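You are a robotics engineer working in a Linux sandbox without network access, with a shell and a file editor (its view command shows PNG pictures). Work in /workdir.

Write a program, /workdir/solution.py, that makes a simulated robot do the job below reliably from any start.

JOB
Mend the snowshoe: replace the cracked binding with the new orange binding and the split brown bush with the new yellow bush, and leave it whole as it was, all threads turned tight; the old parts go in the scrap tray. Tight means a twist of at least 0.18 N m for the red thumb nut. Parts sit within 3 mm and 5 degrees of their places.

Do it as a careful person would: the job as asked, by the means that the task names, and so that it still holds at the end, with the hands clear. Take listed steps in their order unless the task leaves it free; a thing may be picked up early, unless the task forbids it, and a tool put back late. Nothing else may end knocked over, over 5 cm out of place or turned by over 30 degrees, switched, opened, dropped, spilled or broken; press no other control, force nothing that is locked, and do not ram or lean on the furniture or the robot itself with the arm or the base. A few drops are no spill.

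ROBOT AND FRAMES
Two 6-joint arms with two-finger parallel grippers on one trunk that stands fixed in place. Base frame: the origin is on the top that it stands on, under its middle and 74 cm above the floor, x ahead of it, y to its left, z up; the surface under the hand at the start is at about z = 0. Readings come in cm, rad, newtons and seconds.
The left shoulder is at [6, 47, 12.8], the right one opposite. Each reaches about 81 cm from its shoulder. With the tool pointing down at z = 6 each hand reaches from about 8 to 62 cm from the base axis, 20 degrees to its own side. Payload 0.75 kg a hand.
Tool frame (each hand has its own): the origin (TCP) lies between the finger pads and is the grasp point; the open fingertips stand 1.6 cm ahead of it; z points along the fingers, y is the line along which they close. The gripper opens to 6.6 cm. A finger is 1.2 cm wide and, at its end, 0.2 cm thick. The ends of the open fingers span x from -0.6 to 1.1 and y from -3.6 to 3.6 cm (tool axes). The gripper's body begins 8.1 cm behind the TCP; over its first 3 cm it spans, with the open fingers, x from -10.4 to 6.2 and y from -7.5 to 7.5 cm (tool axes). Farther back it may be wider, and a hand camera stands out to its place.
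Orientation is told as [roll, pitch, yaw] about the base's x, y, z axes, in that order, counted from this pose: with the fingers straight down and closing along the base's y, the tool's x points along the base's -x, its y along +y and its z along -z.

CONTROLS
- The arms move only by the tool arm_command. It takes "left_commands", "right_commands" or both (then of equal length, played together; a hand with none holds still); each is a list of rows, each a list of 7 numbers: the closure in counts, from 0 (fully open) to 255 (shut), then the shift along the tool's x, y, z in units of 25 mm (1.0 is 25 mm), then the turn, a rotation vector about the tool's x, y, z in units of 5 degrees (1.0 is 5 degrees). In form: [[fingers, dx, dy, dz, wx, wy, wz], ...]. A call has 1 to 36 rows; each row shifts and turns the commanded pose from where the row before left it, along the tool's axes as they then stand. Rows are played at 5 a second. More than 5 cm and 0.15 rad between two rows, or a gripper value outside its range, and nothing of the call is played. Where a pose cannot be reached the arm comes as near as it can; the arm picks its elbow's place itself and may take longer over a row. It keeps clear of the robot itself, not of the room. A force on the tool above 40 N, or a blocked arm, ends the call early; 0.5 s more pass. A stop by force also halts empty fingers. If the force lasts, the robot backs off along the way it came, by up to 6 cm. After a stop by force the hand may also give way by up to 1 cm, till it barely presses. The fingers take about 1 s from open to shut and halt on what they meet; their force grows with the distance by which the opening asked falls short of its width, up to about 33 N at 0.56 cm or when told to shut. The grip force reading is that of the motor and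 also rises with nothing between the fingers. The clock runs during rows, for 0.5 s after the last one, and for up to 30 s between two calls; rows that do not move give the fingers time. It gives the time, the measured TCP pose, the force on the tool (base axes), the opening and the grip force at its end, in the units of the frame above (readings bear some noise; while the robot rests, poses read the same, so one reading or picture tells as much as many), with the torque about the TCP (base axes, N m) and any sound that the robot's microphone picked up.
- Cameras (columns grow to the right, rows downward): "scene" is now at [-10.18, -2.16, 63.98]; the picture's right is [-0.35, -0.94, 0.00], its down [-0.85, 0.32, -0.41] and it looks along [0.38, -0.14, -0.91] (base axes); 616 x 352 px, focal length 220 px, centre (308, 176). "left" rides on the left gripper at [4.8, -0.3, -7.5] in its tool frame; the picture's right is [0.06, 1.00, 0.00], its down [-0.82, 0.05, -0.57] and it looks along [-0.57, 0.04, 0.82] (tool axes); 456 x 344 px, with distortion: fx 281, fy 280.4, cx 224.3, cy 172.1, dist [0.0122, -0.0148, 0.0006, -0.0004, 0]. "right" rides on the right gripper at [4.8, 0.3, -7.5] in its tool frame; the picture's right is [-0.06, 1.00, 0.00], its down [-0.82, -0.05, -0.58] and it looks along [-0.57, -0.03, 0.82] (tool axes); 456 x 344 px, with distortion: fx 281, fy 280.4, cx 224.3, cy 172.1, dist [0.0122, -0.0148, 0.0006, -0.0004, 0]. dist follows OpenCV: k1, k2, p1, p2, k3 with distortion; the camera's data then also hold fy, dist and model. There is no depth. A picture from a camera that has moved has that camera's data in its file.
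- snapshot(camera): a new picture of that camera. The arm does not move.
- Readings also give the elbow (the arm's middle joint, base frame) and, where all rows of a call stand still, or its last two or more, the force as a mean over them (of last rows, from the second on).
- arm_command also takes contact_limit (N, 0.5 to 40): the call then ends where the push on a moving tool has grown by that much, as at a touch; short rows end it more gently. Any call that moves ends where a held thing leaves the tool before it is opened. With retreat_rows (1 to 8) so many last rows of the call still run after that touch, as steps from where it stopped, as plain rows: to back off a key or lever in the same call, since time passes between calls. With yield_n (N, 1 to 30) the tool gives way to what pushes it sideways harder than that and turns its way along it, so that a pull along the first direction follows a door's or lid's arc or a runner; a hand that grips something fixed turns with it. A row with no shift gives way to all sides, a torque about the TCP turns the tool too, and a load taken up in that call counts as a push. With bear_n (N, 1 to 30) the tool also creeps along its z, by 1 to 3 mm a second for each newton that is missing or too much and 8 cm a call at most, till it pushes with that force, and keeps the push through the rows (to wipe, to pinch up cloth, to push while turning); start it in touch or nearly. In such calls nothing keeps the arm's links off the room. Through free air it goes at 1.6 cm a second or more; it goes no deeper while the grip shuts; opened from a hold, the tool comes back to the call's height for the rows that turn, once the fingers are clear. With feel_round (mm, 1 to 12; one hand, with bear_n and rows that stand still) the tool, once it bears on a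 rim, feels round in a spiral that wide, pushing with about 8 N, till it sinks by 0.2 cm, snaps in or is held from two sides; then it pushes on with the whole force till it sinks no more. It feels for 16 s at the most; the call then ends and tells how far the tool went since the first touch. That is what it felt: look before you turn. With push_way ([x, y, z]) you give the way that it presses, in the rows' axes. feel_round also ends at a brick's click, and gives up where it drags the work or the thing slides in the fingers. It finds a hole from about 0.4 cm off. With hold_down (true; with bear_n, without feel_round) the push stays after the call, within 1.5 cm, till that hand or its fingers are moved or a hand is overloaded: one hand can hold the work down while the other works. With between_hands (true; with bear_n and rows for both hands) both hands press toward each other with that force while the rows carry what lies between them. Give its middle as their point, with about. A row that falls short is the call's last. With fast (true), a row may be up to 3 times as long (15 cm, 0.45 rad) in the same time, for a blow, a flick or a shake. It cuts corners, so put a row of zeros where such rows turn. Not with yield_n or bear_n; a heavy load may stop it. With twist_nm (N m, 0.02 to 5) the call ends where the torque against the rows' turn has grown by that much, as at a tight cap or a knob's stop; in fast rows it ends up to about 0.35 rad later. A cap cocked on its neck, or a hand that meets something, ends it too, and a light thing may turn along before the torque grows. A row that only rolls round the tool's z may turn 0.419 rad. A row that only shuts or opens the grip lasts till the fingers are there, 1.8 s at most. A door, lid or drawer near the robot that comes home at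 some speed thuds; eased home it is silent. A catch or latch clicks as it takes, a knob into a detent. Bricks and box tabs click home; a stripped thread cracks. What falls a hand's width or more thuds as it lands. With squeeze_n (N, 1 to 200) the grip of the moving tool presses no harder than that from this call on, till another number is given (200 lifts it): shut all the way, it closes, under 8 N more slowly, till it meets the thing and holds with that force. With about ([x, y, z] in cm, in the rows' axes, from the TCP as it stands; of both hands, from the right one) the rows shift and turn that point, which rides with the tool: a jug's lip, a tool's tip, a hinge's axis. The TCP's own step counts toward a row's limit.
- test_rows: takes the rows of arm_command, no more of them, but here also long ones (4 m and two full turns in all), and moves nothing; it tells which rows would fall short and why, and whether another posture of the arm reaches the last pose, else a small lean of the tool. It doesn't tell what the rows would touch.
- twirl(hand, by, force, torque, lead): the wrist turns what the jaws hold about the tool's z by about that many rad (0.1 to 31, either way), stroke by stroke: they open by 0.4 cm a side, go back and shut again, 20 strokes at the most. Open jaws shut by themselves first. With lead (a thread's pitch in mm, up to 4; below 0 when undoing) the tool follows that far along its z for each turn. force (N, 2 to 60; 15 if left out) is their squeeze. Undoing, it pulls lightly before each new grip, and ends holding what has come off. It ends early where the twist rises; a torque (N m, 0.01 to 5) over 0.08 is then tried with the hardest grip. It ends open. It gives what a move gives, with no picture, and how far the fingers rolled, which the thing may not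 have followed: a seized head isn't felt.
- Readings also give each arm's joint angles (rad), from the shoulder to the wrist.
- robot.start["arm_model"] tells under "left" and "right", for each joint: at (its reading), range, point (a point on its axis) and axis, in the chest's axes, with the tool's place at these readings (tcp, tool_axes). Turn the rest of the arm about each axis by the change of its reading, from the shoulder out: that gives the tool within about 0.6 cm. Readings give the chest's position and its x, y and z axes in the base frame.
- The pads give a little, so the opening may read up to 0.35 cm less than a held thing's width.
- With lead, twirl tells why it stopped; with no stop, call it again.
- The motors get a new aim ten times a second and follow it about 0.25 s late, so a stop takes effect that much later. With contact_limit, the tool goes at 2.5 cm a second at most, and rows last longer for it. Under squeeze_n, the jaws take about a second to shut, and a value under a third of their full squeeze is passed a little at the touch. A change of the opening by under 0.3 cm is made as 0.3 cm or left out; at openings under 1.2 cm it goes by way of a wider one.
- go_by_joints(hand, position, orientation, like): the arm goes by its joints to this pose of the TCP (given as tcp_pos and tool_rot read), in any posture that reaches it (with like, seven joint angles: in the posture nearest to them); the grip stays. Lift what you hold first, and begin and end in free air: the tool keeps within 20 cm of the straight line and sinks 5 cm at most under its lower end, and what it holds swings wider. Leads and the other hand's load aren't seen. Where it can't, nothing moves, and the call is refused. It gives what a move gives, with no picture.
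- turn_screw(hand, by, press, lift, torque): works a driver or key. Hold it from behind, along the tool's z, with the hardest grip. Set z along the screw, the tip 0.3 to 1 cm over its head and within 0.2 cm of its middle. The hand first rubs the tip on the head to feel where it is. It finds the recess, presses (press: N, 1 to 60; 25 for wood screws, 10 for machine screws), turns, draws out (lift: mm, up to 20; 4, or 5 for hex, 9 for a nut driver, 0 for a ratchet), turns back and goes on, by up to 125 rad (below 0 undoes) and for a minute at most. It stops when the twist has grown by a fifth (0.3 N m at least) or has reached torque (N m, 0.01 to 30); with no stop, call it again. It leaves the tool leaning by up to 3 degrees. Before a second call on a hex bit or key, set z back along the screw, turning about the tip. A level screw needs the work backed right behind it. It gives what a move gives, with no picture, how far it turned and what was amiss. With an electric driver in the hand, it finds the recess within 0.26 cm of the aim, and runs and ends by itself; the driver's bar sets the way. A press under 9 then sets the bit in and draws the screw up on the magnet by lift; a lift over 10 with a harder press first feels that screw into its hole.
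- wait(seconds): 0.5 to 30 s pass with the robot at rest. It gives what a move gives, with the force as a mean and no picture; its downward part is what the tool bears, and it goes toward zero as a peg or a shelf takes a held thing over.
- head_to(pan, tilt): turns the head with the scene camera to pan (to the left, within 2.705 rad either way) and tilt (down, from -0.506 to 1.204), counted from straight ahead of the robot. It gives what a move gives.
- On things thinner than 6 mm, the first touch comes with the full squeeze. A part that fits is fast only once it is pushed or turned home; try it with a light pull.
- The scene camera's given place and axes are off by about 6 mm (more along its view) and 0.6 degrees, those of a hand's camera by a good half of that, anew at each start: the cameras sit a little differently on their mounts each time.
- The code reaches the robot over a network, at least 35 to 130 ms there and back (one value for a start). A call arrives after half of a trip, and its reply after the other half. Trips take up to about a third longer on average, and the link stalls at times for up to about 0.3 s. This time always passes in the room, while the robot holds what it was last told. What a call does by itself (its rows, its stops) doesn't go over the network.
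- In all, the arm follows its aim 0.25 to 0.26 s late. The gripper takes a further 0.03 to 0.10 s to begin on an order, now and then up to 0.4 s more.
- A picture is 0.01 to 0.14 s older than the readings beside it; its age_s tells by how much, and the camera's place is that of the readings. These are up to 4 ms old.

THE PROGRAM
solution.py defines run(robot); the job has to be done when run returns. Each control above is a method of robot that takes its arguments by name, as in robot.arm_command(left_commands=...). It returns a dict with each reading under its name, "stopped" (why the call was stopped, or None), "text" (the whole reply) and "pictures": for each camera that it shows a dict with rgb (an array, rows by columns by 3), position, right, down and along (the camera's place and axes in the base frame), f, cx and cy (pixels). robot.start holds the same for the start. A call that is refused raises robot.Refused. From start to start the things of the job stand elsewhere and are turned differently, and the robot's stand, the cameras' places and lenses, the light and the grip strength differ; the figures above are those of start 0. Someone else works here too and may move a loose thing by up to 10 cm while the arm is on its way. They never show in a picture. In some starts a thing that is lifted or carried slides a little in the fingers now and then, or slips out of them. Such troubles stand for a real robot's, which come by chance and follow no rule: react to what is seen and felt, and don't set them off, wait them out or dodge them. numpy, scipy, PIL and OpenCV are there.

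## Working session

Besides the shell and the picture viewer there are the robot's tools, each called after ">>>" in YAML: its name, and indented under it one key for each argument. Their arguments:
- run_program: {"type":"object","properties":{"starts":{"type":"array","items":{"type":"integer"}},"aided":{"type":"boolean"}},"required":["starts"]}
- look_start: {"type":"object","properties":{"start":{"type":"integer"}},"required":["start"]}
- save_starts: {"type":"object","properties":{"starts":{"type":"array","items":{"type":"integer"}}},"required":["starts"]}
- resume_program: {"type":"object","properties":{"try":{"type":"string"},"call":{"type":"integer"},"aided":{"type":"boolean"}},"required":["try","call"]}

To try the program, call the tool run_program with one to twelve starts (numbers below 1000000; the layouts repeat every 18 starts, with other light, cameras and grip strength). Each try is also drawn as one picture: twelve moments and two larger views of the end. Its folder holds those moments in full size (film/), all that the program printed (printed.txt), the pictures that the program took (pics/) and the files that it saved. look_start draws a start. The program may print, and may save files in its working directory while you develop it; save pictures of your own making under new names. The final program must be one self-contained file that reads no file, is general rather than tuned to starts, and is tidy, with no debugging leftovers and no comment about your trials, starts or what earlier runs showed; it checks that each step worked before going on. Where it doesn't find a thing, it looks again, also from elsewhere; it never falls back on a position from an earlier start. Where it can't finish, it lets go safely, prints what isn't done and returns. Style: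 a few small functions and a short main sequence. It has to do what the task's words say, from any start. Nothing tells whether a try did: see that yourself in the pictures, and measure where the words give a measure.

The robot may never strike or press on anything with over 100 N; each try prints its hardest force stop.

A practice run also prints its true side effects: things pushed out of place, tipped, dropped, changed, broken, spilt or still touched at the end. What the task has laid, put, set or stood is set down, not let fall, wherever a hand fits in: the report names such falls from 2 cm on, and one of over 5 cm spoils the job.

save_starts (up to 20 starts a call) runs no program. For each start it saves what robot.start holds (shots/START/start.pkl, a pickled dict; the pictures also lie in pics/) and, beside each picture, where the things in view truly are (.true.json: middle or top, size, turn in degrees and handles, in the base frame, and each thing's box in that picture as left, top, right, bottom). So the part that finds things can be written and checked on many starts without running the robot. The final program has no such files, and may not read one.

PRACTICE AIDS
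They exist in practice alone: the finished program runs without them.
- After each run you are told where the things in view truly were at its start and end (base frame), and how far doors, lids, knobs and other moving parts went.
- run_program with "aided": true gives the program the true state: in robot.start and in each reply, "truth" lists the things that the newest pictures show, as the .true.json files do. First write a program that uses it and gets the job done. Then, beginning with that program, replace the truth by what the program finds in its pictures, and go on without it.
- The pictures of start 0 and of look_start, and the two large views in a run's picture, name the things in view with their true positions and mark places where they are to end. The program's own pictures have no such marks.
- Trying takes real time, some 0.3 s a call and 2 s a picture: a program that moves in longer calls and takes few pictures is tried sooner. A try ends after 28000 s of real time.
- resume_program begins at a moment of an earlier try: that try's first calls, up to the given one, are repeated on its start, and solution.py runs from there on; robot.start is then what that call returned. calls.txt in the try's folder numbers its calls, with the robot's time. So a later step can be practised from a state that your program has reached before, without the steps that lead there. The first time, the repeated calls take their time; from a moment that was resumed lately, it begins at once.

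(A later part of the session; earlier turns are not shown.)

```bash
cd /workdir && cat vision.py
```

```text
import cv2
from core import *

# ---------------------------------------------------------------- shapes
# A shape is a list of (silhouette, colour). A silhouette takes the eye's place and gives
# outline points with their directions, the thing lying to the left. Lengths are in cm.


def mirrored(half):
    """Closes the right half of an outline."""
    half = np.array(half, float)
    return np.r_[half, half[::-1] * np.r_[-1, np.ones(half.shape[1] - 1)]]


def circle(radius, n=31):
    angles = np.arange(n) * 2 * np.pi / n
    return radius * np.c_[np.cos(angles), np.sin(angles)]


def spread(corners, gap, margin=0., closed=True):
    """Points along a polygon's sides, each with the direction of its side."""
    points, ways = [], []
    for a, b in zip(corners, np.roll(corners, -1, axis=0) if closed else corners[1:]):
        length = np.linalg.norm(b - a)
        n = max(round((length - 2 * margin) / gap), 1)
        along = margin + (np.arange(n) + .5) / n * (length - 2 * margin)
        points += [a + (b - a) * s / length for s in along]
        ways += [(b - a) / length] * n
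    return np.array(points), np.array(ways)


def prism(corners, low, high, gap=.4, margin=0., closed=True):
    """An upright prism: the foot of the walls that face the eye, the rim of the others."""
    points, ways = spread(np.array(corners, float), gap, margin, closed)

    def silhouette(eye):
        to_eye = eye[:2] - points
        faces_eye = to_eye[:, 0] * ways[:, 1] > to_eye[:, 1] * ways[:, 0]
        return np.c_[points, np.where(faces_eye, low, high)], np.c_[ways, 0 * faces_eye]
    return silhouette


def tube(corners, radius):
    points, ways = spread(corners, .5, .8)
    points, ways = np.r_[points, points], np.r_[ways, -ways]

    def silhouette(eye):
        out = np.cross(ways, eye - points)
        return points + radius * out / np.linalg.norm(out, axis=1, keepdims=True), ways
    return silhouette


def ledge(a, b, low, high):
    return prism([a, b], low, high, .25, closed=False)


def ring(radius, low, high, bore, colour):
    return [(prism(circle(radius), low, high), colour), (prism(circle(bore, 14)[::-1], high, high), 'light')]


FINGER = np.array([[-1.574, 1.782, 2], [-.884, .022, -1.671], [.072, -.044, -1.52], [1.266, .272, 2]])
SHOE = [(tube(mirrored([[1.79, -16.82, 4.28], [5.2, -14.01, 2.67], [7.79, -8.56, .85], [8.81, -1.49, .81],
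                        [8.59, 10.47, .8], [5.8, 21.47, .77], [2.2, 25.97, .77]]), .742), 'blue'),
        *[(ledge([x, 3.98], [x + 4, 3.98], .91, 1.24), 'grey') for x in (-7.4, 3.4)],
        *[(ledge([x, -8.55], [x - 3.2, -8.55], .64, 1.3), 'grey') for x in (-3.4, 6.6)]]
SOLE = prism(mirrored([[1.3, -6.5], [2.79, -4.9], [2.89, -1.38], [7.11, -1.38], [7.11, 1.38], [2.9, 1.38], [2.76, 11.5], [1.3, 13.5]]),
             0, .5, .3, .2)
BUCKLE = prism(mirrored([[1.08, 4.36], [1.08, 6.04]]), 5.15, 5.42, .2, .2)
TRAY = [(prism(mirrored([[12.5, -9.5], [13.5, -8.5], [13.5, 8.5], [12.5, 9.5]]), 0, 3.5, 1.), 'grey')]
NUT = ring(1.27, .37, 1.5, .31, 'red')

# ---------------------------------------------------------------- seeing


def tint(rgb, colour):
    """How strongly pixels have the colour; a thing stands out from its ground by 1 or more."""
    light = rgb.max(-1) + 10
    r, g, b = np.moveaxis(rgb, -1, 0) / light
    shade = np.log(265 / light)
    return np.maximum(0, {'blue': lambda: (b - r - .05) / .2,
                          'red': lambda: (r - 2 * g + b - .1) / .2,
                          'yellow': lambda: (2 * g - r - b - .1) / .15,
                          'orange': lambda: (2 * r - 3 * g + b - .05 - 15 / light) / .2,
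                          'brown': lambda: shade / .3 * (abs(g - b - .25) < .15) * (r - g < .45),
                          'grey': lambda: (.65 - abs(r - b)) / .15,
                          'light': lambda: (2 - shade) / .25,
                          'wood': lambda: (r - b - .08) / .12}[colour]())


class Thing:
    """grip is where the TCP goes to hold it, width the opening of the jaws then, squeeze what it bears without squashing."""

    def __init__(self, name, shape, pose=(0, 0, 0, 0, 0, 0), grip=(0, 0, 2), width=0., squeeze=200):
        self.name, self.shape, self.pose = name, shape, np.array(pose, float)
        self.grip, self.width, self.squeeze = np.array(grip, float), width, squeeze
        self.plan = shape[0][0](UP * 1e3)[0][:, :2]
        self.round = np.ptp(self.plan) < 3

    def at(self, *point):
        rot, origin = placed(self.pose)
        return origin + rot @ point

    def outlines(self, view):
        rot, origin = placed(self.pose)
        eye = (view.frame()[1] - origin) @ rot
        return [(*silhouette(eye), colour) for silhouette, colour in self.shape]


class View:
    """A picture. A hand's camera is placed by the arm's present calibration."""

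    def __init__(self, picture, arm=None):
        self.picture, self.arm = picture, arm
        self.rgb = cv2.GaussianBlur(picture['rgb'].astype(np.float32), (0, 0), .6)
        self.axes = Rot.from_matrix(np.transpose([picture[k] for k in ('right', 'down', 'along')])).as_matrix()
        self.eye = np.array(picture['position'], float)
        self.free = np.pad(np.ones(np.subtract(self.rgb.shape[:2], 8), np.float32), 4)
        if arm:
            self.q = arm.q.copy()
            pos, rot = arm.fk(self.q)
            self.axes, self.eye = rot.T @ self.axes, (self.eye - pos) @ rot
            self.mask_fingers()

    def mask_fingers(self):
        pos, rot = self.arm.pose
        for side in (1, -1):
            corners = self.project((FINGER + [0, self.arm.gap / 2, 0]) * [1, side, 1], pose_of(rot @ DOWN, pos))
            corners[[0, 3]] += 20 * (corners[[0, 3]] - corners[[1, 2]])
            cv2.fillPoly(self.free, [np.int32(corners)], 0)
            cv2.polylines(self.free, [np.int32(corners)], False, 0, 5)

    def frame(self):
        if not self.arm:
            return self.axes, self.eye
        pos, rot = self.arm.fk(self.q + self.arm.offset)
        return rot @ turn(self.arm.mount[3:]) @ self.axes, pos + rot @ (self.eye + self.arm.mount[:3])

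    def project(self, points, pose):
        """Pixels of points that are given in the frame of a pose, or of each of many poses."""
        (axes, eye), (rot, origin), lens = self.frame(), placed(pose), self.picture
        seen = points @ (rot.swapaxes(-1, -2) @ axes) + ((origin - eye) @ axes)[..., None, :]
        x, y = (np.clip(seen[..., i] / np.maximum(seen[..., 2], 1), -1.6, 1.6) for i in (0, 1))
        k1, k2, p1, p2, _ = lens.get('dist', np.zeros(5))
        r2 = x * x + y * y
        bend = 1 + r2 * (k1 + r2 * k2) + 2 * (p1 * y + p2 * x)
        return np.stack([(x * bend + p2 * r2) * lens['f'] + lens['cx'],
                         (y * bend + p1 * r2) * lens.get('fy', lens['f']) + lens['cy']], -1)

    def normals(self, points, ways, pose):
        """Pixels of outline points, the outward direction at each, and the pixels to a cm there."""
        pixels = self.project(points, pose)
        along = (self.project(points + .02 * ways, pose) - pixels) / .02
        scale = np.linalg.norm(along, axis=-1, keepdims=True) + 1e-6
        return pixels, along[..., ::-1] * [-1, 1] / scale, scale


def sample(image, pixels):
    return cv2.remap(image, pixels.astype(np.float32), None, cv2.INTER_LINEAR)


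def search(thing, view, reach, swing):
    """Moves the thing, by up to reach and swing, to where its colour stands out along most of its outline."""
    points, ways, colour = thing.outlines(view)[0]
    points, ways = (part[::len(part) // 70 + 1] for part in (points, ways))
    mine = tint(view.rgb, colour)
    inside, outside = mine * view.free, mine + 9 * (1 - view.free)
    rng = np.random.default_rng(0)
    span = np.array([reach, reach, 0, 0, 0, swing])
    poses = thing.pose + span * rng.uniform(-1, 1, (int(np.clip(reach ** 2 * (20 + 40 * swing), 600, 20000)), 6))
    for step in (1.5, .8, .4, .2, .1):
        pixels, out, scale = view.normals(points, ways, poses)
        lead = sample(inside, pixels - .45 * scale * out) - sample(outside, pixels + .6 * scale * out)
        score = np.clip(lead, 0, 1).mean(1)
        best = poses[np.argsort(-score)[:30]]
        jitter = np.minimum(span, step * np.array([1, 1, 0, 0, 0, .12])) * rng.normal(size=(600, 6))
        poses = np.r_[best, np.repeat(best, 20, axis=0) + jitter]
    thing.pose = best[0]
    return score.max()


def trace(view, pose, points, ways, colour, reach):
    """For each outline point: whether an edge of the colour lies within reach pixels, where, and its normal."""
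    pixels, out, _ = view.normals(points, ways, pose)
    steps = np.arange(-reach - 3, reach + 3.1, .5)
    lines = pixels[:, None] + out[:, None] * steps[:, None]
    rgb, free = sample(view.rgb, lines), sample(view.free, lines)[:, 6:-6]
    mine = tint(rgb, colour)
    fits = np.clip(np.minimum(mine[:, :-12] - mine[:, 12:], 3 * (mine[:, 4:-8] - mine[:, 8:-4])), 0, 1) * free
    if colour in ('blue', 'grey'):
        fits *= tint(rgb[:, 12:], 'wood') > 1
    slope = np.linalg.norm(rgb[:, 7:-5] - rgb[:, 5:-7], axis=2)
    rows, best = np.arange(len(points)), (fits * slope)[:, 1:-1].argmax(1) + 1
    before, peak, after = (slope[rows, best + i] for i in (-1, 0, 1))
    good = (fits[rows, best] > .5) & (peak >= np.maximum(before, after)) & (peak > 6)
    shift = steps[best + 6] + .25 * (after - before) / np.maximum(2 * peak - before - after, 1e-3)
    return good, pixels + out * shift[:, None], out


def edges(thing, view, reach):
    """The thing's outline points that have an edge near them, those edges, and their normals."""
    parts = [(part[0], *trace(view, thing.pose, *part, reach)) for part in thing.outlines(view)]
    points, good, pixels, out = map(np.concatenate, zip(*parts))
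    return points[good], pixels[good], out[good]


def misfit(view, found, pose):
    points, pixels, out = found
    return ((view.project(points, pose) - pixels) * out).sum(1)


def solve(misses, x, scatter, rounds):
    """Least squares that discounts misses beyond scatter and keeps x near zero."""
    for _ in range(rounds):
        miss = misses(x)
        slope = np.array([misses(x + nudge) - miss for nudge in 1e-3 * np.eye(len(x))]) / 1e-3
        weighted = slope / (scatter ** 2 + miss ** 2)
        x = x - np.linalg.solve(weighted @ slope.T + np.eye(len(x)), weighted @ miss + x)
    return x, abs(misses(x))


def fit(thing, views, slack, off=.7):
    """Refines a pose that is up to off cm wrong, each part by about its slack; gives the share of outline that matches."""
    start, slack, x = thing.pose.copy(), np.array(slack, float), np.zeros(6)
    widest = off * views[0].picture['f'] / np.linalg.norm(views[0].frame()[1] - start[:3])
    for reach in [*np.geomspace(max(widest, 3), 2, 5).round(), 2]:
        found = [edges(thing, view, reach) for view in views]
        x, misses = solve(lambda x: np.concatenate([misfit(view, part, start + slack * x) for view, part in zip(views, found)]),
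                          x, .3 * reach, 3)
        thing.pose = start + slack * x
    return (misses < 1.2).sum() / sum(len(part[0]) for view in views for part in thing.outlines(view))


def clutter(tray, view):
    """How many square cm of the tray's floor are covered by something darker or browner."""
    pixels = view.project(np.mgrid[-10:10:.25, -7:7:.25, 0:1].T[0], tray.pose)
    blue = sample(view.rgb[..., 2], pixels)[sample(view.free, pixels) == 1]
    return (blue < .6 * np.median(blue)).sum() / 16


def adjust(arms, shoe, start, seen):
    """Finds the joint offsets, the cameras' seats and the snowshoe's place that explain all the edges seen."""
    def misses(x):
        for arm, part in zip(arms, (x[:12], x[12:24])):
            arm.offset, arm.mount = .04 * part[:6], [.4, .4, .4, .006, .006, 0] * part[6:]
        shoe.pose = start + [1.5, 1.5, 0, 0, 0, .03] * x[24:]
        return np.concatenate([misfit(*part, shoe.pose) for part in seen])
    x = np.zeros(30)
    for scatter in (30, 8, 2, 1):
        x, miss = solve(misses, x, scatter, 2)
    return np.median(miss)
```

```bash
cd /workdir && sed -n 1,300p job.py
```

```text
from vision import *

# ---------------------------------------------------------------- moving about

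HOVER = 11.                 # height of the TCP between places
REACH = 56.                 # how far from its shoulder a hand works upright
ROLL = 2.9                  # how far the wrist rolls either way
OPEN, AJAR, SHUT = 80, 115, 255
STUDS, STUD_TIP = (-5.8, 5.8), 4.7
NUT_FREE = 4.28             # height of a nut that rests on the start of its thread
PIN = .6                    # how far under the deck the hand aims that pins the snowshoe
PAD = .3                    # how far the middle of the finger pads lies beside the TCP
TIGHT = .38                 # N m at the wrist, of which its own friction takes a little


class Trouble(Exception):
    pass


class Missed(Trouble):
    """A part is not in the hand, or not in its place; it is worth another try."""


class Bench:
    def __init__(self, robot):
        def binding(name, colour):
            return Thing(name, [(SOLE, colour), (BUCKLE, colour)], grip=(0, 5.2, 6), width=1.7)

        def bush(name, colour):
            return Thing(name, ring(1.1, 0, 1.2, .35, colour), width=2.05, squeeze=10)
        self.robot = robot
        self.arms = self.left, self.right = Arm(robot, 'left'), Arm(robot, 'right')
        self.left.other, self.right.other = self.right, self.left
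        self.shoe, self.tray = Thing('snowshoe', SHOE), Thing('scrap tray', TRAY)
        self.binding, self.cracked = binding('orange binding', 'orange'), binding('cracked binding', 'grey')
        self.new_bush, self.old_bush = bush('new bush', 'yellow'), bush('sound bush', 'yellow')
        self.split_bush = bush('split bush', 'brown')
        self.nuts = [Thing('nut', NUT, width=2.35) for _ in STUDS]
        self.things = [self.shoe, self.tray, self.binding, self.cracked, self.new_bush, self.old_bush, self.split_bush, *self.nuts]
        self.seats = {self.binding: (0, 0, 2), self.cracked: (0, 0, 2), **{nut: (x, 0, 3.7) for nut, x in zip(self.nuts, STUDS)}}
        self.mounted = {self.cracked, *self.nuts}
        self.dragged = np.zeros(6)

    def seat(self, part):
        return np.r_[self.shoe.at(*self.seats[part]), self.shoe.pose[3:]]


def at(spot, z):
    return np.r_[spot[:2], z]


def raised(pose, by):
    return pose + [0, 0, by, 0, 0, 0]


def span(a, b):
    return np.linalg.norm(a[..., :2] - b[..., :2], axis=-1)


def azimuth(arm, spot):
    return np.arctan2(spot[1] - arm.shoulder[1], spot[0] - arm.shoulder[0])


def look(arm):
    return View(arm.robot.snapshot(camera=arm.side)['pictures'][arm.side], arm)


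def fly(arm, pos, rot):
    """Rises clear of the bench and goes over to a place, staying clear."""
    height = max(HOVER, 7.5 + (arm.load.grip[2] if arm.load else 0))
    here, axes = arm.pose
    if here[2] < height - 1:
        arm.move(at(here, height), axes, .7 if arm.load else 1.5)
    goal = at(pos, max(pos[2], height))
    for _ in range(3):
        check_load(arm)
        if arm.move(goal, rot):
            return check_load(arm)
    raise Trouble(f'the {arm.side} hand is held up on its way')


def withdraw(arm):
    fly(arm, arm.shoulder + [28, 0, 12], facing(0))


def check_load(arm):
    """Keeps track of the held thing, and notices when it has slipped out."""
    thing = arm.load
    if thing:
        thing.pose = arm.load_pose()
        if arm.gap < thing.width - .7:
            thing.pose[2:5], arm.load = 0, None
            raise Missed(f'the {thing.name} slipped out')


def room(bench, points, *but):
    """How far points are from everything that stands on the table."""
    free = np.ones((400, 400), np.uint8)
    for thing in bench.things:
        if thing not in but and thing.pose.any():
            plan = thing.plan @ turn(UP * thing.pose[5])[:2, :2].T + thing.pose[:2]
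            cv2.fillConvexPoly(free, cv2.convexHull(np.int32(2 * plan + 200.5)), 0)
    cv2.circle(free, (200, 200), 10, 0, -1)
    cells = np.int32(2 * points + 200.5)
    return cv2.distanceTransform(free, cv2.DIST_L2, 5)[cells[..., 1], cells[..., 0]] / 2


def free_place(bench, thing, near, needs):
    """A place on the table near a spot, with room round the thing, where each (arm, point of it) is in reach."""
    yaw = bench.shoe.pose[5]
    axes = turn(UP * yaw)[:2, :2]
    spots = near[:2] + np.mgrid[-15:8:.5, -20:20:.5].reshape(2, -1).T
    score = np.minimum(room(bench, spots[:, None] + thing.plan[::4] @ axes.T, thing).min(1), 4) - .15 * span(spots, near)
    for arm, point in needs:
        score -= 99 * (abs(span(spots + axes @ point[:2], arm.shoulder) - (REACH + 22) / 2) > (REACH - 22) / 2)
    if score.max() < -9:
        raise Trouble(f'there is no room for the {thing.name}')
    return np.r_[spots[score.argmax()], 0, 0, 0, yaw]


# ---------------------------------------------------------------- finding things

def survey(bench, *things):
    """Looks for things with the head's camera, both arms being out of the way."""
    for arm in bench.arms:
        withdraw(arm)
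    bench.robot.head_to(pan=0, tilt=1.1)
    view = View(bench.robot.snapshot(camera='scene')['pictures']['scene'])
    for thing in things:
        x, y, reach, swing = {bench.shoe: (35, 0, 25, .5), bench.tray: (35, 25, 30, 1.6)}.get(thing, (25, -25, 35, np.pi))
        thing.pose = np.array([x, y, 0, 0, 0, 0.])
        sight(bench, thing, view, reach, swing)


def sight(bench, thing, view, reach, swing):
    """Moves the thing to where a view shows it, if it does; its look-alikes are left out."""
    for other in bench.things:
        if other is not thing and other.shape[0][1] == thing.shape[0][1] and other.round and other.pose.any():
            cv2.fillConvexPoly(view.free, np.int32(view.project(np.c_[circle(2), np.full(31, .6)], other.pose)), 0)
    before = thing.pose.copy()
    seen = search(thing, view, reach, swing * (not thing.round)) > (.6 if thing.round else .3)
    if seen and view.arm:
        seen = fit(thing, [view], [1, 1, .2, 0, 0, .1 * (not thing.round)]) > .2
    if not seen:
        thing.pose = before
    return seen


def find(bench, arm, thing):
    """Looks for a loose thing, also from the sides and with the head's camera, till two looks agree; gives the last."""
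    if thing in bench.seats and span(thing.pose, bench.seat(thing)) < 2:
        thing.pose[2] = bench.seats[thing][2]
    for attempt, (back, height, side) in enumerate(2 * [(7, 15, 0), (7, 15, 0), (10, 22, .7), (10, 22, -.7), (7, 15, 0)]):
        if attempt == 5:
            survey(bench, thing)
        before, middle = thing.pose.copy(), thing.at(*thing.plan.mean(0), 0)
        yaw = azimuth(arm, middle) + side
        back = np.clip(span(middle, arm.shoulder) - 17, 0, back)
        fly(arm, at(middle - back * np.array([np.cos(yaw), np.sin(yaw), 0]), height), facing(yaw))
        if arm.closure:
            arm.jaws(0)
        view = look(arm)
        if (thing.round and sight(bench, thing, view, 2.5, 0) or sight(bench, thing, view, 14, np.pi)) and span(thing.pose, before) < 2:
            return view
    raise Trouble(f'the {thing.name} is not to be found')


def follow_shoe(bench, view, least, reach=0):
    """Measures where the snowshoe is, if at least that share of its outline shows; tells whether it does."""
    probe = Thing(bench.shoe.name, SHOE, bench.shoe.pose)
    if reach:
        search(probe, view, reach, .04 * reach)
    if fit(probe, [view], [.5, .5, .03, 0, 0, .03 if reach else .01], 1.) < least:
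        return False
    bench.shoe.pose = probe.pose * [1, 1, 0, 1, 1, 1]
    for part in bench.mounted:
        part.pose = bench.seat(part)
    return True


def sight_shoe(bench, arm):
    """Looks at the snowshoe from beside its studs, till two looks agree; gives the last."""
    shoe = bench.shoe
    for back, height, reach in ((8, 13, 1), (8, 13, 12), (8, 13, 4), (10, 22, 14), (8, 13, 4)):
        fly(arm, shoe.at(-back, 0, height), facing(shoe.pose[5]))
        if arm.closure:
            arm.jaws(0)
        view, before = look(arm), shoe.pose
        if follow_shoe(bench, view, .17, reach) and span(shoe.pose, before) < 1.5:
            return view
    raise Trouble('the snowshoe is not to be found')


def calibrate(bench):
    """Looks at the snowshoe from several sides with each hand, and learns where the hands truly are; tells if all agrees."""
    sights = {bench.right: [(-3, 0, 20, 0, 0), (0, 8, 15, -1.4, 0), (-10, -10, 15, .8, -.45), (0, -7, 14, 1.6, 0),
                            (8, 0, 14, 3.1, 0), (-2, 0, 11, 0, 0), (-8, 0, 12, .4, 0)],
              bench.left: [(-3, 20, 20, 0, 0), (0, 24, 13, -1.6, 0), (0, 14, 14, 1.5, 0), (5, 18, 14, -3.1, 0),
                           (0, 16, 17, -1.57, -.3), (-8, 16, 11, -.8, 0)]}
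    shoe, start, seen = bench.shoe, bench.shoe.pose.copy(), []
    for arm, places in sights.items():
        others = len(seen)
        for *point, yaw, pitch in places:
            fly(arm, shoe.at(*point), facing(yaw, pitch))
            view, probe = look(arm), Thing(shoe.name, SHOE, shoe.pose)
            search(probe, view, *((3, .1) if len(seen) > others else (6, .2)))
            if fit(probe, [view], [1, 1, 2, .06, .06, .05]) > .04:
                seen.append((view, edges(probe, view, 2)))
                scatter = adjust(bench.arms, shoe, start, seen)
        if len(seen) < others + 4 or scatter > 1:
            return False
        withdraw(arm)
    before = shoe.pose.copy()
    sight_shoe(bench, bench.right)
    return span(shoe.pose, before) < .5


# ---------------------------------------------------------------- handling parts

def grip_turn(bench, arm, thing):
    """The hand's yaw on a thing: in the wrist's range, with room for the fingers, and its bulk off the back of the bench."""
    turns = np.array([0, np.pi]) if not thing.round else np.arange(12) * np.pi / 6
    yaws, spot = thing.pose[5] + turns, thing.at(*thing.grip)
    score = -9. * (np.cos(azimuth(arm, spot) - yaws) < np.cos(ROLL - .1)) - .01 * turns
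    if thing.round and thing not in bench.mounted:
        fingers = spot[:2] + np.multiply.outer([-3, 3], np.c_[-np.sin(yaws), np.cos(yaws)])
        score += np.minimum(room(bench, fingers, thing).min(0), 1.5) + .5 * np.cos(yaws) * np.sign(40 - spot[0])
    return turns[score.argmax()]


def grasp(bench, arm, thing):
    """Finds a part, comes down round it, looks at it from close by and shuts the jaws on it."""
    loose = thing not in bench.mounted
    if loose:
        find(bench, arm, thing)
    else:
        sight_shoe(bench, arm)
    twist = grip_turn(bench, arm, thing)
    if thing.round:
        thing.pose[5], twist = thing.pose[5] + twist, 0

    def hand(above):
        rot = placed(thing.pose)[0] @ facing(twist)
        return thing.at(*thing.grip) + above * UP - PAD * rot[:, 0], rot
    fly(arm, *hand(3))
    arm.jaws(OPEN)
    arm.move(*hand(1.5), 1.2)
    if fit(thing, [look(arm)], [.5, .5, .5 if loose else .05, 0, 0, .05 * (not thing.round)], 1.) < (.25 if thing.round else .08):
        raise Missed(f'the {thing.name} is not under the hand')
    arm.settle(*hand(0), .5)
    arm.relax()
    arm.jaws(SHUT, thing.squeeze if loose else 200)
    if abs(arm.gap - thing.width) > .35:
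        arm.jaws(OPEN)
        raise Missed(f'the jaws did not shut on the {thing.name}')
    arm.hold(thing)


def inspect(arm):
    """Measures how the held part sits in the fingers, and gives that view."""
    check_load(arm)
    thing, view = arm.load, look(arm)
    if fit(thing, [view], [.2, .2, .15, .02, .02, .03 * (not thing.round)]) < (.3 if thing.round else .12):
        raise Missed(f'the {thing.name} sits askew in the fingers')
    arm.hold(thing)
    return view


def release(arm):
    check_load(arm)
    arm.relax()
    arm.load = None
    arm.jaws(OPEN)


def set_down(arm, pose):
    """Lowers the held part till what is under it takes it over, and lets go."""
    thing = arm.load
    fly(arm, *arm.hand_for(pose))
    arm.move(*arm.hand_for(raised(pose, 1.2)), 1.2)
    if arm.load_pose()[2] > pose[2] + 2:
        raise Missed(f'something is in the way of the {thing.name}')
    for height in (-.4, -.8, -1.2):
        check_load(arm)
        arm.move(*arm.hand_for(raised(pose, height)), .4, free=False)
        if arm.load_pose()[2] > pose[2] + height + .2:
            break
    release(arm)


def slip_on(bench, arm, rests):
    """Lowers the held part over its studs, till it rests that far above its seat, and lets go."""
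    thing = arm.load
    wiggle = np.outer([.5, 1, .5, 0, -.5, -1, -.5, 0], [0, 0, 0, 0, 0, .28 if thing.round else .025])

    def above_tip(nudge, height):
        seat = bench.seat(thing)
        return arm.hand_for(np.r_[seat[:2] + nudge, STUD_TIP + height, seat[3:]])
    fly(arm, *above_tip(0, 0))
    for nudge in [0, 0, *circle(.14, 5)]:
```

```bash
cd /workdir && sed -n 300,600p job.py
```

```text
    for nudge in [0, 0, *circle(.14, 5)]:
        arm.move(*above_tip(nudge, 1), 1)
        follow_shoe(bench, inspect(arm), .07)
        arm.settle(*above_tip(nudge, .3))
        arm.move(*above_tip(nudge, -.45 if thing.round else -.7), .2, free=False)
        arm.play(arm.aim + wiggle)
        inspect(arm)
        if max(thing.at(x, 0, 0)[2] for x in ([0] if thing.round else STUDS)) < STUD_TIP - .22:
            pose = raised(bench.seat(thing), rests)
            arm.move(*arm.hand_for(np.r_[thing.pose[:2], pose[2] - .25, pose[3:]]), .3, free=False)
            check_load(arm)
            if thing.pose[2] < pose[2] + .35:
                return release(arm)
    raise Missed(f'the {thing.name} does not go over the studs')


def persist(bench, arm, action):
    """Runs an action, and runs it again when a part was missed."""
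    for tries_left in (3, 2, 1, 0):
        try:
            return action()
        except Missed as miss:
            if not tries_left:
                raise
            print(f'Trying again: {miss}.')
            put_aside(bench, arm)
            arm.jaws(OPEN)


def put_aside(bench, arm):
    """Sets down what the hand holds, if anything, beside the snowshoe's toe."""
    if arm.load:
        set_down(arm, free_place(bench, arm.load, bench.shoe.at(-15, -10, 0), [(arm, arm.load.grip)]))


def take(bench, arm, thing):
    grasp(bench, arm, thing)
    bench.mounted.discard(thing)


def shift(bench, arm, thing, pose):
    def action():
        take(bench, arm, thing)
        set_down(arm, pose)
    persist(bench, arm, action)


def park(bench, thing):
    arm = bench.right
    shift(bench, arm, thing, free_place(bench, thing, bench.shoe.at(-15, -10, 0), [(arm, thing.grip)]))


def scrap(bench, thing, place):
    """Lays a part in the tray. What the left hand cannot reach is first brought over by the right."""
    left, right, tray = bench.left, bench.right, bench.tray
    if span(thing.at(*thing.grip), left.shoulder) > REACH:
        shift(bench, right, thing, free_place(bench, thing, np.array([15, -2]), [(arm, thing.grip) for arm in bench.arms]))
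    withdraw(right)
    covered = clutter(tray, find(bench, left, tray))
    for _ in range(3):
        tray.pose[5] = (tray.pose[5] + np.pi / 2) % np.pi - np.pi / 2
        shift(bench, left, thing, np.r_[at(tray.at(*place, 0), .4), 0, 0, tray.pose[5] - np.pi / 2])
        arrived = clutter(tray, find(bench, left, tray)) > covered + 1.5
        if arrived and all(abs((thing.at(*thing.plan.mean(0), 0) - tray.pose[:3]) @ placed(tray.pose)[0])[:2] < (12, 8)):
            return withdraw(left)
    raise Trouble(f'the {thing.name} does not stay in the tray')


def mount(bench, thing):
    """Puts a part on its studs, and checks that it lies there."""
    arm, rests = bench.right, NUT_FREE - 3.7 if thing in bench.nuts else 0

    def action():
        pin_shoe(bench)
        take(bench, arm, thing)
        slip_on(bench, arm, rests)
        fly(arm, arm.pose[0] + 5 * UP, arm.pose[1])
        seen = fit(thing, [look(arm)], [.3, .3, .3, 0, 0, .03]) > .2
        sight_shoe(bench, arm)
        if not seen or np.linalg.norm((thing.pose - raised(bench.seat(thing), rests)) / [2, 2, 1, 1, 1, 1]) > .4:
            raise Missed(f'the {thing.name} is not in its place')
    persist(bench, arm, action)
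    bench.mounted.add(thing)


def pin_shoe(bench):
    """Has the snowshoe in the right hand's reach and view, with the left hand pinning its heel; gives that view."""
    shoe, left, right = bench.shoe, bench.left, bench.right
    needs = [(right, np.array([STUDS[1], 0, 0])), (right, bench.binding.grip)]
    for _ in range(5):
        if any(span(shoe.at(*point), arm.shoulder) > REACH + 1 for arm, point in needs):
            drag_shoe(bench, free_place(bench, shoe, shoe.pose, needs))
        spot, rot = shoe.at(0, 22, 2.85), facing(shoe.pose[5] + np.pi / 2)
        if np.linalg.norm(left.pose[0] - spot) > 1.5:
            fly(left, spot, rot)
            left.jaws(OPEN)
            if left.move(spot + UP, rot, 1.2):
                left.move(spot - PIN * UP, rot, .4, free=False)
        view = sight_shoe(bench, right)
        if np.linalg.norm(left.pose[0] - shoe.at(0, 22, 2.85)) < 1.5:
            return view
    raise Trouble('the snowshoe does not stay under the left hand')


def drag_shoe(bench, pose):
    """The left hand slides the snowshoe by its binding."""
    arm, shoe = bench.left, bench.shoe
    binding = bench.cracked if bench.cracked in bench.mounted else bench.binding
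    withdraw(bench.right)
    for _ in range(3):
        persist(bench, arm, lambda: grasp(bench, arm, binding))
        before = shoe.pose
        arm.move(*arm.hand_for(raised(pose, 2)), .6, free=False)
        shoe.pose = arm.load_pose() * [1, 1, 0, 0, 0, 1]
        release(arm)
        sight_shoe(bench, arm)
        bench.dragged += shoe.pose - before
        if span(shoe.pose, pose) < 1 and abs(shoe.pose[5] - pose[5]) < .1:
            return withdraw(arm)
    raise Trouble('the snowshoe does not slide')


# ---------------------------------------------------------------- turning nuts

def over_nut(arm, nut, roll):
    """The hand's pose round a nut on its stud, with the wrist rolled to where a stroke begins."""
    return nut.at(0, 0, 1.65), facing(azimuth(arm, nut.pose) - roll)


def straddle(bench, nut, roll):
    arm = bench.right
    pin_shoe(bench)
    spot, rot = over_nut(arm, nut, roll)
    fly(arm, spot, rot)
    arm.jaws(OPEN)
    arm.move(spot + UP, rot, 1.2)
    arm.settle(spot, rot)


def nut_height(arm, nut, roll):
    """Opens the jaws, rolls the wrist and sees how high the nut sits."""
    arm.jaws(AJAR)
    if abs(arm.aim[5] - roll) > .2:
        arm.roll(roll)
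    if fit(nut, [look(arm)], [.2, .2, .2, 0, 0, 0]) < .3:
        raise Missed('the nut is not between the fingers')
    return nut.pose[2]


def grip_nut(arm, nut):
    spot, rot = over_nut(arm, nut, arm.q[5] + arm.offset[5])
    if not arm.is_at(spot):
        arm.settle(spot, rot)
    arm.jaws(SHUT)
    if abs(arm.gap - nut.width) > .35:
        raise Missed('the jaws did not shut on the nut')


def stroke(bench, to, pace=.41, **options):
    """Turns the held nut; tells whether the stroke ran to its end. A stop also slackens the hand that pins."""
    whole = bench.right.roll(to, pace, **options)
    if not whole:
        bench.left.press(PIN)
    if bench.right.gap < 1.8:
        raise Missed('the nut slipped from the fingers')
    return whole


def unscrew(bench, nut):
    arm = bench.right
    straddle(bench, nut, ROLL)
    for strokes in range(18):
        if nut_height(arm, nut, ROLL) > NUT_FREE - .15 and strokes >= 8:
            bench.seats[nut] = (*bench.seats[nut][:2], NUT_FREE)
            return
        grip_nut(arm, nut)
        stroke(bench, -ROLL)
    raise Trouble('a nut does not come undone')


def twist_home(bench, nut):
    """Turns a nut that has come down in small steps, while it stays between the pads; tells whether it got tight."""
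    arm, twists = bench.right, [0, 0]
    if arm.q[5] > ROLL - 1.1:
        nut_height(arm, nut, 0)
        grip_nut(arm, nut)
    for _ in range(15):
        stroke(bench, arm.aim[5] + .07, rest=3)
        twists.append(arm.reply[arm.side + '_ft_torque'][2])
        if np.mean(twists[-3:]) >= TIGHT:
            return True
        if arm.gap < nut.width - .15:
            break
    return False


def tighten(bench, nut):
    arm = bench.right
    straddle(bench, nut, -ROLL)
    for _ in range(16):
        high = nut_height(arm, nut, -ROLL) > bench.seat(nut)[2] + .3
        grip_nut(arm, nut)
        arm.press(.1)
        if not stroke(bench, ROLL, .41 if high else .2, twist_nm=.12) and twist_home(bench, nut):
            if nut_height(arm, nut, arm.aim[5]) > bench.seat(nut)[2] + .3:
                raise Trouble('a nut jams before it is down')
            return
    raise Trouble('a nut does not come tight')


# ---------------------------------------------------------------- the job

def get_bearings(bench):
    for _ in range(3):
        survey(bench, bench.shoe, bench.tray, bench.binding, bench.new_bush)
        if calibrate(bench):
            break
    else:
        raise Trouble('the hands do not see the snowshoe clearly')
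    for thing in (bench.new_bush, bench.binding):
        find(bench, bench.right, thing)


def take_off_nuts(bench):
    for nut in bench.nuts:
        seat = bench.seats[nut]
        persist(bench, bench.right, lambda: unscrew(bench, nut))
        park(bench, nut)
        bench.seats[nut] = seat


def take_off_bushes(bench):
    view, shoe = pin_shoe(bench), bench.shoe
    tops = np.array([view.project(np.c_[circle(.75) + [x, 0], np.full(31, 3.7)], shoe.pose) for x in STUDS])
    split, sound = (STUDS[i] for i in np.argsort(tint(sample(view.rgb, tops), 'yellow').mean(1)))
    for bush, x in ((bench.split_bush, split), (bench.new_bush, split), (bench.old_bush, sound)):
        bench.seats[bush] = (x, 0, 2.5)
    bench.mounted |= {bench.split_bush, bench.old_bush}
    park(bench, bench.old_bush)
    withdraw(bench.left)
    scrap(bench, bench.split_bush, (5.5, -6))


def scrap_cracked_binding(bench):
    scrap(bench, bench.cracked, (-3.5, 0))


def fit_new_binding(bench):
    mount(bench, bench.binding)


def fit_bushes(bench):
    for bush in (bench.new_bush, bench.old_bush):
        mount(bench, bush)


def fit_and_tighten_nuts(bench):
    for nut in bench.nuts:
        mount(bench, nut)
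        persist(bench, bench.right, lambda: tighten(bench, nut))


def put_shoe_back(bench):
    withdraw(bench.left)
    sight_shoe(bench, bench.right)
    if np.linalg.norm(bench.dragged) > 1.5:
        drag_shoe(bench, bench.shoe.pose - bench.dragged)


STEPS = [get_bearings, take_off_nuts, take_off_bushes, scrap_cracked_binding,
         fit_new_binding, fit_bushes, fit_and_tighten_nuts, put_shoe_back]


def clear_hands(bench):
    for arm in bench.arms:
        for action in (lambda: put_aside(bench, arm), lambda: arm.jaws(OPEN), lambda: withdraw(arm)):
            try:
                action()
            except (Trouble, bench.robot.Refused) as trouble:
                print(f'While clearing the hands: {trouble}.')


def run(robot):
    bench, steps = Bench(robot), list(STEPS)
    try:
        while steps:
            steps[0](bench)
            steps.pop(0)
        print('The snowshoe is mended.')
    except (Trouble, robot.Refused) as trouble:
        print(f'Stopped: {trouble}. Not done:', ', '.join(step.__name__.replace('_', ' ') for step in steps))
    clear_hands(bench)
```

```bash
cd /workdir && cat dev.py stub.sh lg.sh ed.py; cat summ.py; ls runs
```

```text
"""Dev harness: runs job steps with a log file, checkpoints and truth comparisons."""
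import pickle, traceback, functools, copy
import job, vision, core
from job import *
np.set_printoptions(precision=2, suppress=True, linewidth=250)
class Log:
    def __init__(s, robot, n=0):
        s.r=robot; s.start=robot.start; s.Refused=robot.Refused; s.n=n; s.t=robot.start['time_s']; s.log=[]; s.truth=[]; s.f=open('log.txt','w'); s.depth=0; s.views=[]
    def say(s,*a): print(f'{s.n:4d} {s.t:6.1f}','  '*s.depth,*a,file=s.f,flush=True)
    def __getattr__(s,n):
        if n.startswith('__'): raise AttributeError(n)
        def f(**k):
            r=getattr(s.r,n)(**k); s.n+=1; s.t=r.get('time_s',s.t)
            if 'truth' in r: tr=r['truth']; s.truth=[t for t in (tr if isinstance(tr,list) else tr['things']) if 'centre' in t]
            s.log.append((s.n,n,k,{a:b for a,b in r.items() if a!='pictures'}))
            for l in r['text'].split('\n'):
                if n!='snapshot' and l and not l.startswith(('time_s','left_','right_','chest','head','left joints allow','right joints allow')): s.say('!!',l[:200])
            return r
        return f
NAMES={'snowshoe':('blue snowshoe',4.6,None),'orange binding':('orange binding',3.5,2.7),'cracked binding':('cracked binding',3.5,2.7),'scrap tray':('scrap tray',0,None),'nut':('red thumb nut',0,.75),'new bush':('yellow bush',0,.6),'sound bush':('yellow bush',0,.6),'split bush':('brown bush',0,.6)}
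def true_pose(R,thing):
    n,off,h=NAMES[thing.name];c=[t for t in R.truth if n in t['name']]
    if not c: return None
    t=min(c,key=lambda t:span(np.array(t['centre']),thing.pose));y=np.radians(t['yaw']+90)
    return np.r_[np.array(t['centre'][:2])-off*np.array([-np.sin(y),np.cos(y)]),0 if h is None else t['centre'][2]-h,np.radians(t.get('tilt',0)),0,y]
def hand(a):
    p,r=a.pose;x=a.reply
    return f"{a.side[0]} {p} tilt{np.round(np.degrees(r[:2,2]),1)} q5={a.q[5]:.2f} e={np.round(1000*(a.aim-a.q)).astype(int)} Fz={x[a.side+'_contact_force'][2]} Tz={x[a.side+'_ft_torque'][2]} gap={a.gap}"
def instrument(R,bench):
    def wrap(mod,name,after=None,enter=True):
        f=getattr(mod,name)
        @functools.wraps(f)
        def g(*a,**k):
            if enter: R.say(name,*[x.name if isinstance(x,Thing) else x.side if isinstance(x,Arm) else np.round(x,2) for x in a if isinstance(x,(Thing,Arm,np.ndarray))]);R.depth+=1
            try: out=f(*a,**k)
            except Exception as e:
                if enter: R.say('raised',repr(e))
                raise
            finally: R.depth-=enter
            if after: after(out,*a,**k)
            return out
        setattr(mod,name,g)
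    def fitted(out,t,views,*a,**k):
        p=true_pose(R,t);v=views[0];v.arm and R.views.append((R.n,v.arm.side,v.q,v.arm.gap,v.arm.offset.copy(),v.arm.mount.copy(),t.name,t.pose.copy(),out,bench.shoe.pose.copy(),R.truth))
        R.say(f'fit {t.name} {out:.2f}',t.pose[:3],np.round(np.degrees(t.pose[3:]),1),'' if p is None else f'err {np.round(10*(t.pose-p)[:3],1)} truetilt {np.degrees(p[3]):.0f}')
    for n in 'survey find sight_shoe calibrate grasp set_down slip_on scrap mount pin_shoe drag_shoe unscrew tighten park put_aside'.split(): wrap(job,n)
    wrap(job,'fit',fitted,False)
    wrap(job,'search',lambda out,t,v,reach,sw: (reach>1 or out<.3) and R.say(f'search {t.name} r{reach} {out:.2f}',t.pose[[0,1,5]]),False)
    wrap(job,'adjust',lambda out,*a: R.say(f'adjust {out:.2f}',bench.shoe.pose[[0,1,5]]),False)
    wrap(Arm,'move',lambda out,a,p,*x,**k: R.say('mv',hand(a),'miss',np.round(10*(a.pose[0]-p),1)),False)
    wrap(Arm,'roll',lambda out,a,*x,**k: R.say('roll',hand(a)),False)
    wrap(Arm,'jaws',lambda out,a,c,*x,**k: c==255 and R.say('shut',hand(a)),False)
def state(b):
    i=b.things.index
    return copy.deepcopy(dict(arms=[{k:(i(v) if k=='load' and v else v) for k,v in a.__dict__.items() if k not in('robot','other')} for a in b.arms],poses=[t.pose for t in b.things],seats={i(t):s for t,s in b.seats.items()},mounted=[i(t) for t in b.mounted],dragged=b.dragged))
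def restore(b,s):
    for a,d in zip(b.arms,s['arms']): a.__dict__.update(d)
    for t,p in zip(b.things,s['poses']): t.pose=p
    b.seats={b.things[i]:x for i,x in s['seats'].items()};b.mounted={b.things[i] for i in s['mounted']};b.dragged=s.get('dragged',np.zeros(6))
def injector(R,mode,seed):
    """Practice only: lets each part go once on its way from its seat and once on its way back."""
    rng=np.random.default_rng(seed);done=set();send=Arm.send
    def faulty(a,rows,**o):
        t=a.load;rows=np.array(rows)
        if t and a.closure==255:
            lift=rows[:,2].sum()<-1.2 and np.linalg.norm(rows[:,:2].sum(0))<1;carry=np.linalg.norm(rows[:,:2].sum(0))>3
            key=(id(t),R.step)
            if key not in done and (lift if mode=='lift' else carry) and rng.random()<(1 if mode=='lift' else .5):
                done.add(key);k=int(rng.integers(4,7)) if mode=='lift' else int(rng.uniform(.2,1)*len(rows))
                R.say('INJECT',t.name,k,len(rows));slack=int(255*(1-(a.gap+.75)/6.6))
                batch=[[slack if k<=i<k+3 else 255,*map(float,r)] for i,r in enumerate([*rows[:30],*np.zeros((5,6))])]
                reply=R.arm_command(**{a.side+'_commands':batch})
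                for x in(a,a.other):
                    x.read(reply)
                    if reply['stopped'] or len(rows)>30: x.aim=x.q.copy()
                tr=[x for x in R.truth if NAMES[t.name][0] in x['name']];R.say('LANDED',*[(x['centre'],x.get('tilt')) for x in tr])
                return False
        return send(a,rows,**o)
    Arm.send=faulty
def go(robot,first=0,last=99,source=None,extra=None,inject=None):
    n=0
    if source:
        n,s,model=pickle.load(open(f'/workdir/runs/{source}/ck{first}.pkl','rb'));robot.start.setdefault('arm_model',model)
    R=Log(robot,n);b=Bench(R)
    if source: restore(b,s)
    instrument(R,b);marks=[]
    if inject: injector(R,inject,int(100*abs(robot.start['left_tcp_pos'][0])))
    try:
        for k,step in list(enumerate(job.STEPS))[first:last]:
            pickle.dump((R.n,state(b),robot.start['arm_model']),open(f'ck{k}.pkl','wb'));R.say('=====',k,step.__name__);marks.append(f'{k}@{R.n}')
            R.step=k;step(b)
        if extra: extra(b,R)
        print('done',R.n,R.t,*marks)
    except Exception as e:
        print('FAILED',R.n,R.t,repr(e),*marks);R.say(traceback.format_exc())
    try:
        if last==99: clear_hands(b)
    finally: pickle.dump((R.log,R.views),open('log.pkl','wb'))
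#!/bin/bash
# stub.sh "args for dev.go"
printf "import sys; sys.path.insert(0,'/workdir')\nimport dev\ndef run(robot): dev.go(robot$1)\n" > /workdir/solution.py
#!/bin/bash
# lg.sh run from to [filter-out regex] : compact log between call numbers
awk -v a=$2 -v b=$3 '$1>=a && $1<=b' runs/$1/log.txt | grep -Ev "${4:-zzzz}" | sed -E 's/^ *([0-9]+) +[0-9.]+ /\1/; s/  +/ /g; s/\[ /[/g; s/ \]/]/g; s/ truetilt 0//' | cut -c1-${5:-150}
class Ed:
    def __init__(s,f): s.f=f; s.s=open(f).read()
    def sub(s,a,b):
        assert s.s.count(a)>=1,a
        s.s=s.s.replace(a,b)
    def block(s,start,end,new):
        a=s.s.index(start);b=s.s.index(end,a) if end else len(s.s);s.s=s.s[:a]+new+s.s[b:]
    def save(s): open(s.f,'w').write(s.s)
import re,sys,glob,numpy as np
for d in sorted(glob.glob(f'runs/{sys.argv[1]}*')):
    L=open(d+'/log.txt').read().split('\n');out=[];ins=[];cur=None;tw=[];gaps=[];sc=[];t=None
    for l in L:
        m=re.match(r'\s*(\d+) +[\d.]+ ( *)(.*)',l)
        if not m: continue
        n,dep,x=int(m[1]),len(m[2]),m[3]
        if cur and dep<=cur[0]: ins.append(f'{cur[1]}x{cur[2]//2}');cur=None
        if x.startswith('slip_on'): cur=[dep,'',0]
        elif cur and x.startswith('fit'): cur[2]+=1;cur[1]=x.split()[1]
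        if x.startswith('raised') and not(out and out[-1].endswith(x[7:])): out.append(f'{n} {x[7:]}')
        if x.startswith('!!'):
            if 'torque grew' in x: t=[];tw.append(t)
            else: out.append(f'{n} {x[3:90]}')
        elif t is not None:
            if x.startswith('roll'): t.append((float(re.search(r'q5=(\S+)',x)[1]),float(re.search(r'Tz=(\S+)',x)[1]),int(re.search(r'(\S+)\] Fz',x)[1])))
            if x.startswith(('sight','=====')): t=None
        if x.startswith('adjust'): sc.append(x.split()[1])
    print(d[5:],'cal',sc[-1:] and sc[-1],len(sc),'| ins',' '.join(ins))
    for t in tw: print('   twist at',t[0][0],'+%.2f'%(t[-1][0]-t[0][0]),' '.join(f'{b:.2f}/{c}' for a,b,c in t[1:]))
    for o in out: print('   !',o)
002_start0
003_start0
004_start0
005_start22
005_start4
005_start7
006_start4
007_start4
008_start4
009_start4
010_start22
010_start4
011_start4
012_start4
013_start4
014_start4
015_start4
016_start22
016_start4
016_start40
017_start1
017_start10
017_start11
017_start12
017_start14
017_start16
017_start2
017_start3
017_start6
017_start8
018_start17
018_start3
018_start4
019_start0
019_start12
019_start17
019_start3
019_start4
019_start8
020_start0
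020_start17
020_start3
020_start4
021_start1
021_start17
021_start3
021_start4
022_start0
022_start10
022_start2
022_start5
022_start6
022_start7
022_start8
022_start9
023_start11
023_start12
023_start13
023_start14
023_start15
023_start16
023_start19
023_start28
023_start7
023_start8
024_start16
```

```bash
cd /workdir && ls runs/023_start15/pics | head -5; ./lg.sh 023_start15 0 12; for d in runs/02[123]_*; do echo $d $(grep -E "search .* r(25|30|35)" $d/log.txt | head -4 | sed -E 's/.*search ([a-z]+).* r[0-9]+ ([0-9.]+).*/\1 \2/'); done; cat lv.py
```

```text
000_left.json
000_left.png
000_right.json
000_right.png
000_scene.json
0 ===== 0 get_bearings
0 survey snowshoe scrap tray orange binding new bush
1 mv l [33.84 47.11 24.36] tilt[0.3 -0.9] q5=0.02 e=[-4 -19 -3 16 12 -4] Fz=3.2 Tz=0.07 gap=6.59 miss [-1.6 1.1 -4.4]
2 mv r [33.88 -47.11 24.57] tilt[-0.1 0.4] q5=-0.01 e=[2 -21 2 0 -2 0] Fz=6.3 Tz=-0.04 gap=6.59 miss [-1.2 -1.1 -2.3]
4 search snowshoe r25 0.89 [37.46 -8.94 -0.]
4 search scrap tray r30 1.00 [32.45 30.23 0.01]
4 search orange binding r35 0.91 [32.15 -39.99 -1.96]
4 search new bush r35 0.46 [14.98 -18.02 0.]
4 calibrate
5 mv r [34.39 -9.01 19.55] tilt[0.2 -0.7] q5=0.93 e=[0 2 -16 1 7 2] Fz=-7.3 Tz=0.05 gap=6.59 miss [-0.7 -0.8 -4.5]
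6 search snowshoe r6 0.33 [38.47 -11.06 -0.01]
6 fit snowshoe 0.25 [38.02 -10.2 0.09] [-1.5 -1.1 -0.1] err [10.2 -7. 0.9]
6 adjust 0.20 [37.49 -9.14 -0.]
7 mv r [37.61 -1.03 14.8] tilt[0.2 -0.2] q5=2.36 e=[1 -3 -2 -1 1 4] Fz=-6.5 Tz=0.07 gap=6.59 miss [1. 1.1 -2.]
8 search snowshoe r3 0.49 [37.06 -10.16 -0.01]
8 fit snowshoe 0.32 [37.24 -9.67 0.06] [0.1 -0. -0.4] err [2.4 -1.7 0.6]
8 adjust 0.21 [37.12 -9.18 -0.01]
9 mv r [27.12 -19.25 14.94] tilt[17.4 17.6] q5=0.23 e=[-2 -21 5 -1 -5 -6] Fz=1.5 Tz=-0.06 gap=6.59 miss [0.4 -1.2 -0.6]
10 search snowshoe r3 0.55 [37.32 -8.67 0.01]
10 fit snowshoe 0.27 [36.99 -9.08 0.24] [1. 1.5 0.7] err [-0.1 4.2 2.4]
10 adjust 0.22 [37.39 -9.22 0.]
11 mv r [37.41 -16.06 14.09] tilt[0.2 0.2] q5=-0.81 e=[-3 2 -9 2 5 -3] Fz=-3.9 Tz=-0.01 gap=6.59 miss [-0. 1.6 0.9]
12 search snowshoe r3 0.68 [37.43 -8.73 0.01]
12 fit snowshoe 0.37 [37.47 -9.27 -0.01] [-0.1 0.5 0.4] err [4.7 2.3 -0.1]
12 adjust 0.20 [37.42 -9.27 0.01]
runs/021_start1 snowshoe 0.95 scrap 1.00 orange 0.83 new 1.00
runs/021_start17 snowshoe 0.83 scrap 1.00 orange 0.96 new 1.00
runs/021_start3 snowshoe 0.87 scrap 0.69 orange 0.90 new 0.96
runs/021_start4 snowshoe 0.98 scrap 1.00 orange 0.91 new 1.00
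runs/022_start0 snowshoe 0.95 scrap 1.00 orange 0.90 new 1.00
runs/022_start10 snowshoe 0.84 scrap 1.00 orange 0.88 new 0.87
runs/022_start2 snowshoe 0.96 scrap 1.00 orange 0.98 new 1.00
runs/022_start5 snowshoe 0.91 scrap 1.00 orange 0.84 new 1.00
runs/022_start6 snowshoe 0.95 scrap 1.00 orange 0.89 new 1.00
runs/022_start7 snowshoe 0.96 scrap 1.00 orange 0.85 new 1.00
runs/022_start8 snowshoe 0.96 scrap 1.00 orange 0.98 new 1.00
runs/022_start9 snowshoe 0.88 scrap 0.93 orange 0.90 new 1.00
runs/023_start11 snowshoe 0.60 scrap 0.75 orange 0.94 new 0.73
runs/023_start12 snowshoe 0.97 scrap 1.00 orange 0.89 new 1.00
runs/023_start13 snowshoe 0.89 scrap 1.00 orange 0.95 new 1.00
runs/023_start14 snowshoe 0.88 scrap 1.00 orange 0.94 new 1.00
runs/023_start15 snowshoe 0.89 scrap 1.00 orange 0.91 new 0.46
runs/023_start16 snowshoe 0.96 scrap 1.00 orange 0.87 new 1.00
runs/023_start19 snowshoe 0.92 scrap 1.00 orange 0.86 new 0.94
runs/023_start28 snowshoe 0.89 scrap 0.94 orange 0.92 new 1.00
runs/023_start7 snowshoe 0.96 scrap 1.00 orange 0.85 new 1.00
runs/023_start8 snowshoe 0.97 scrap 1.00 orange 0.99 new 1.00
"""Rebuilds the logged views of a dev run: lv(run) -> list of (n, view, name, pose, share, shoe pose, truth)."""
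import pickle,json,glob,os
from vt import *
from job import Bench
def lv(run,want=None):
    log,views=pickle.load(open(f'runs/{run}/log.pkl','rb'))
    model=pickle.load(open(sorted(glob.glob(f'runs/{run}/ck*.pkl'))[0],'rb'))[2]
    st=dict(log[0][3],arm_model=model);out=[]
    st.setdefault('chest position',[0,0,12.8])
    files=sorted((int(os.path.basename(f).split('_')[0]),f[:-4]) for f in glob.glob(f'runs/{run}/pics/*.png'))
    files=dict(zip([n for n,name,k,r in log if name=='snapshot'][::-1],[f for _,f in files][::-1]))
    for n,side,q,gap,offset,mount,name,pose,share,shoe,truth in views:
        if want and not want(n,name): continue
        a=Arm(Fake(st),side);a.q,a.gap,a.offset,a.mount=q,gap,offset,mount
        f=files[n]
        p=json.load(open(f+'.json'));p['rgb']=cv2.imread(f+'.png')[...,::-1].copy()
        out.append((n,View(p,a),name,pose,share,shoe,truth))
    return out
def bench_things():
    b=Bench(Fake(pickle.load(open(glob.glob('shots/*/start.pkl')[0],'rb'))));return {t.name:t for t in b.things}
```

```bash
cd /workdir && ls runs/023_start15/pics/*scene.png; python3 -c "
import cv2,glob,numpy as np
ims=[]
for r in ('023_start15','023_start11'):
    f=sorted(glob.glob(f'runs/{r}/pics/*scene.png'))[1]
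    ims.append(cv2.resize(cv2.imread(f),None,fx=1.5,fy=1.5,interpolation=cv2.INTER_CUBIC))
cv2.imwrite('tmp.png',np.vstack(ims))"
```

```text
runs/023_start15/pics/000_scene.png
runs/023_start15/pics/005_scene.png
```

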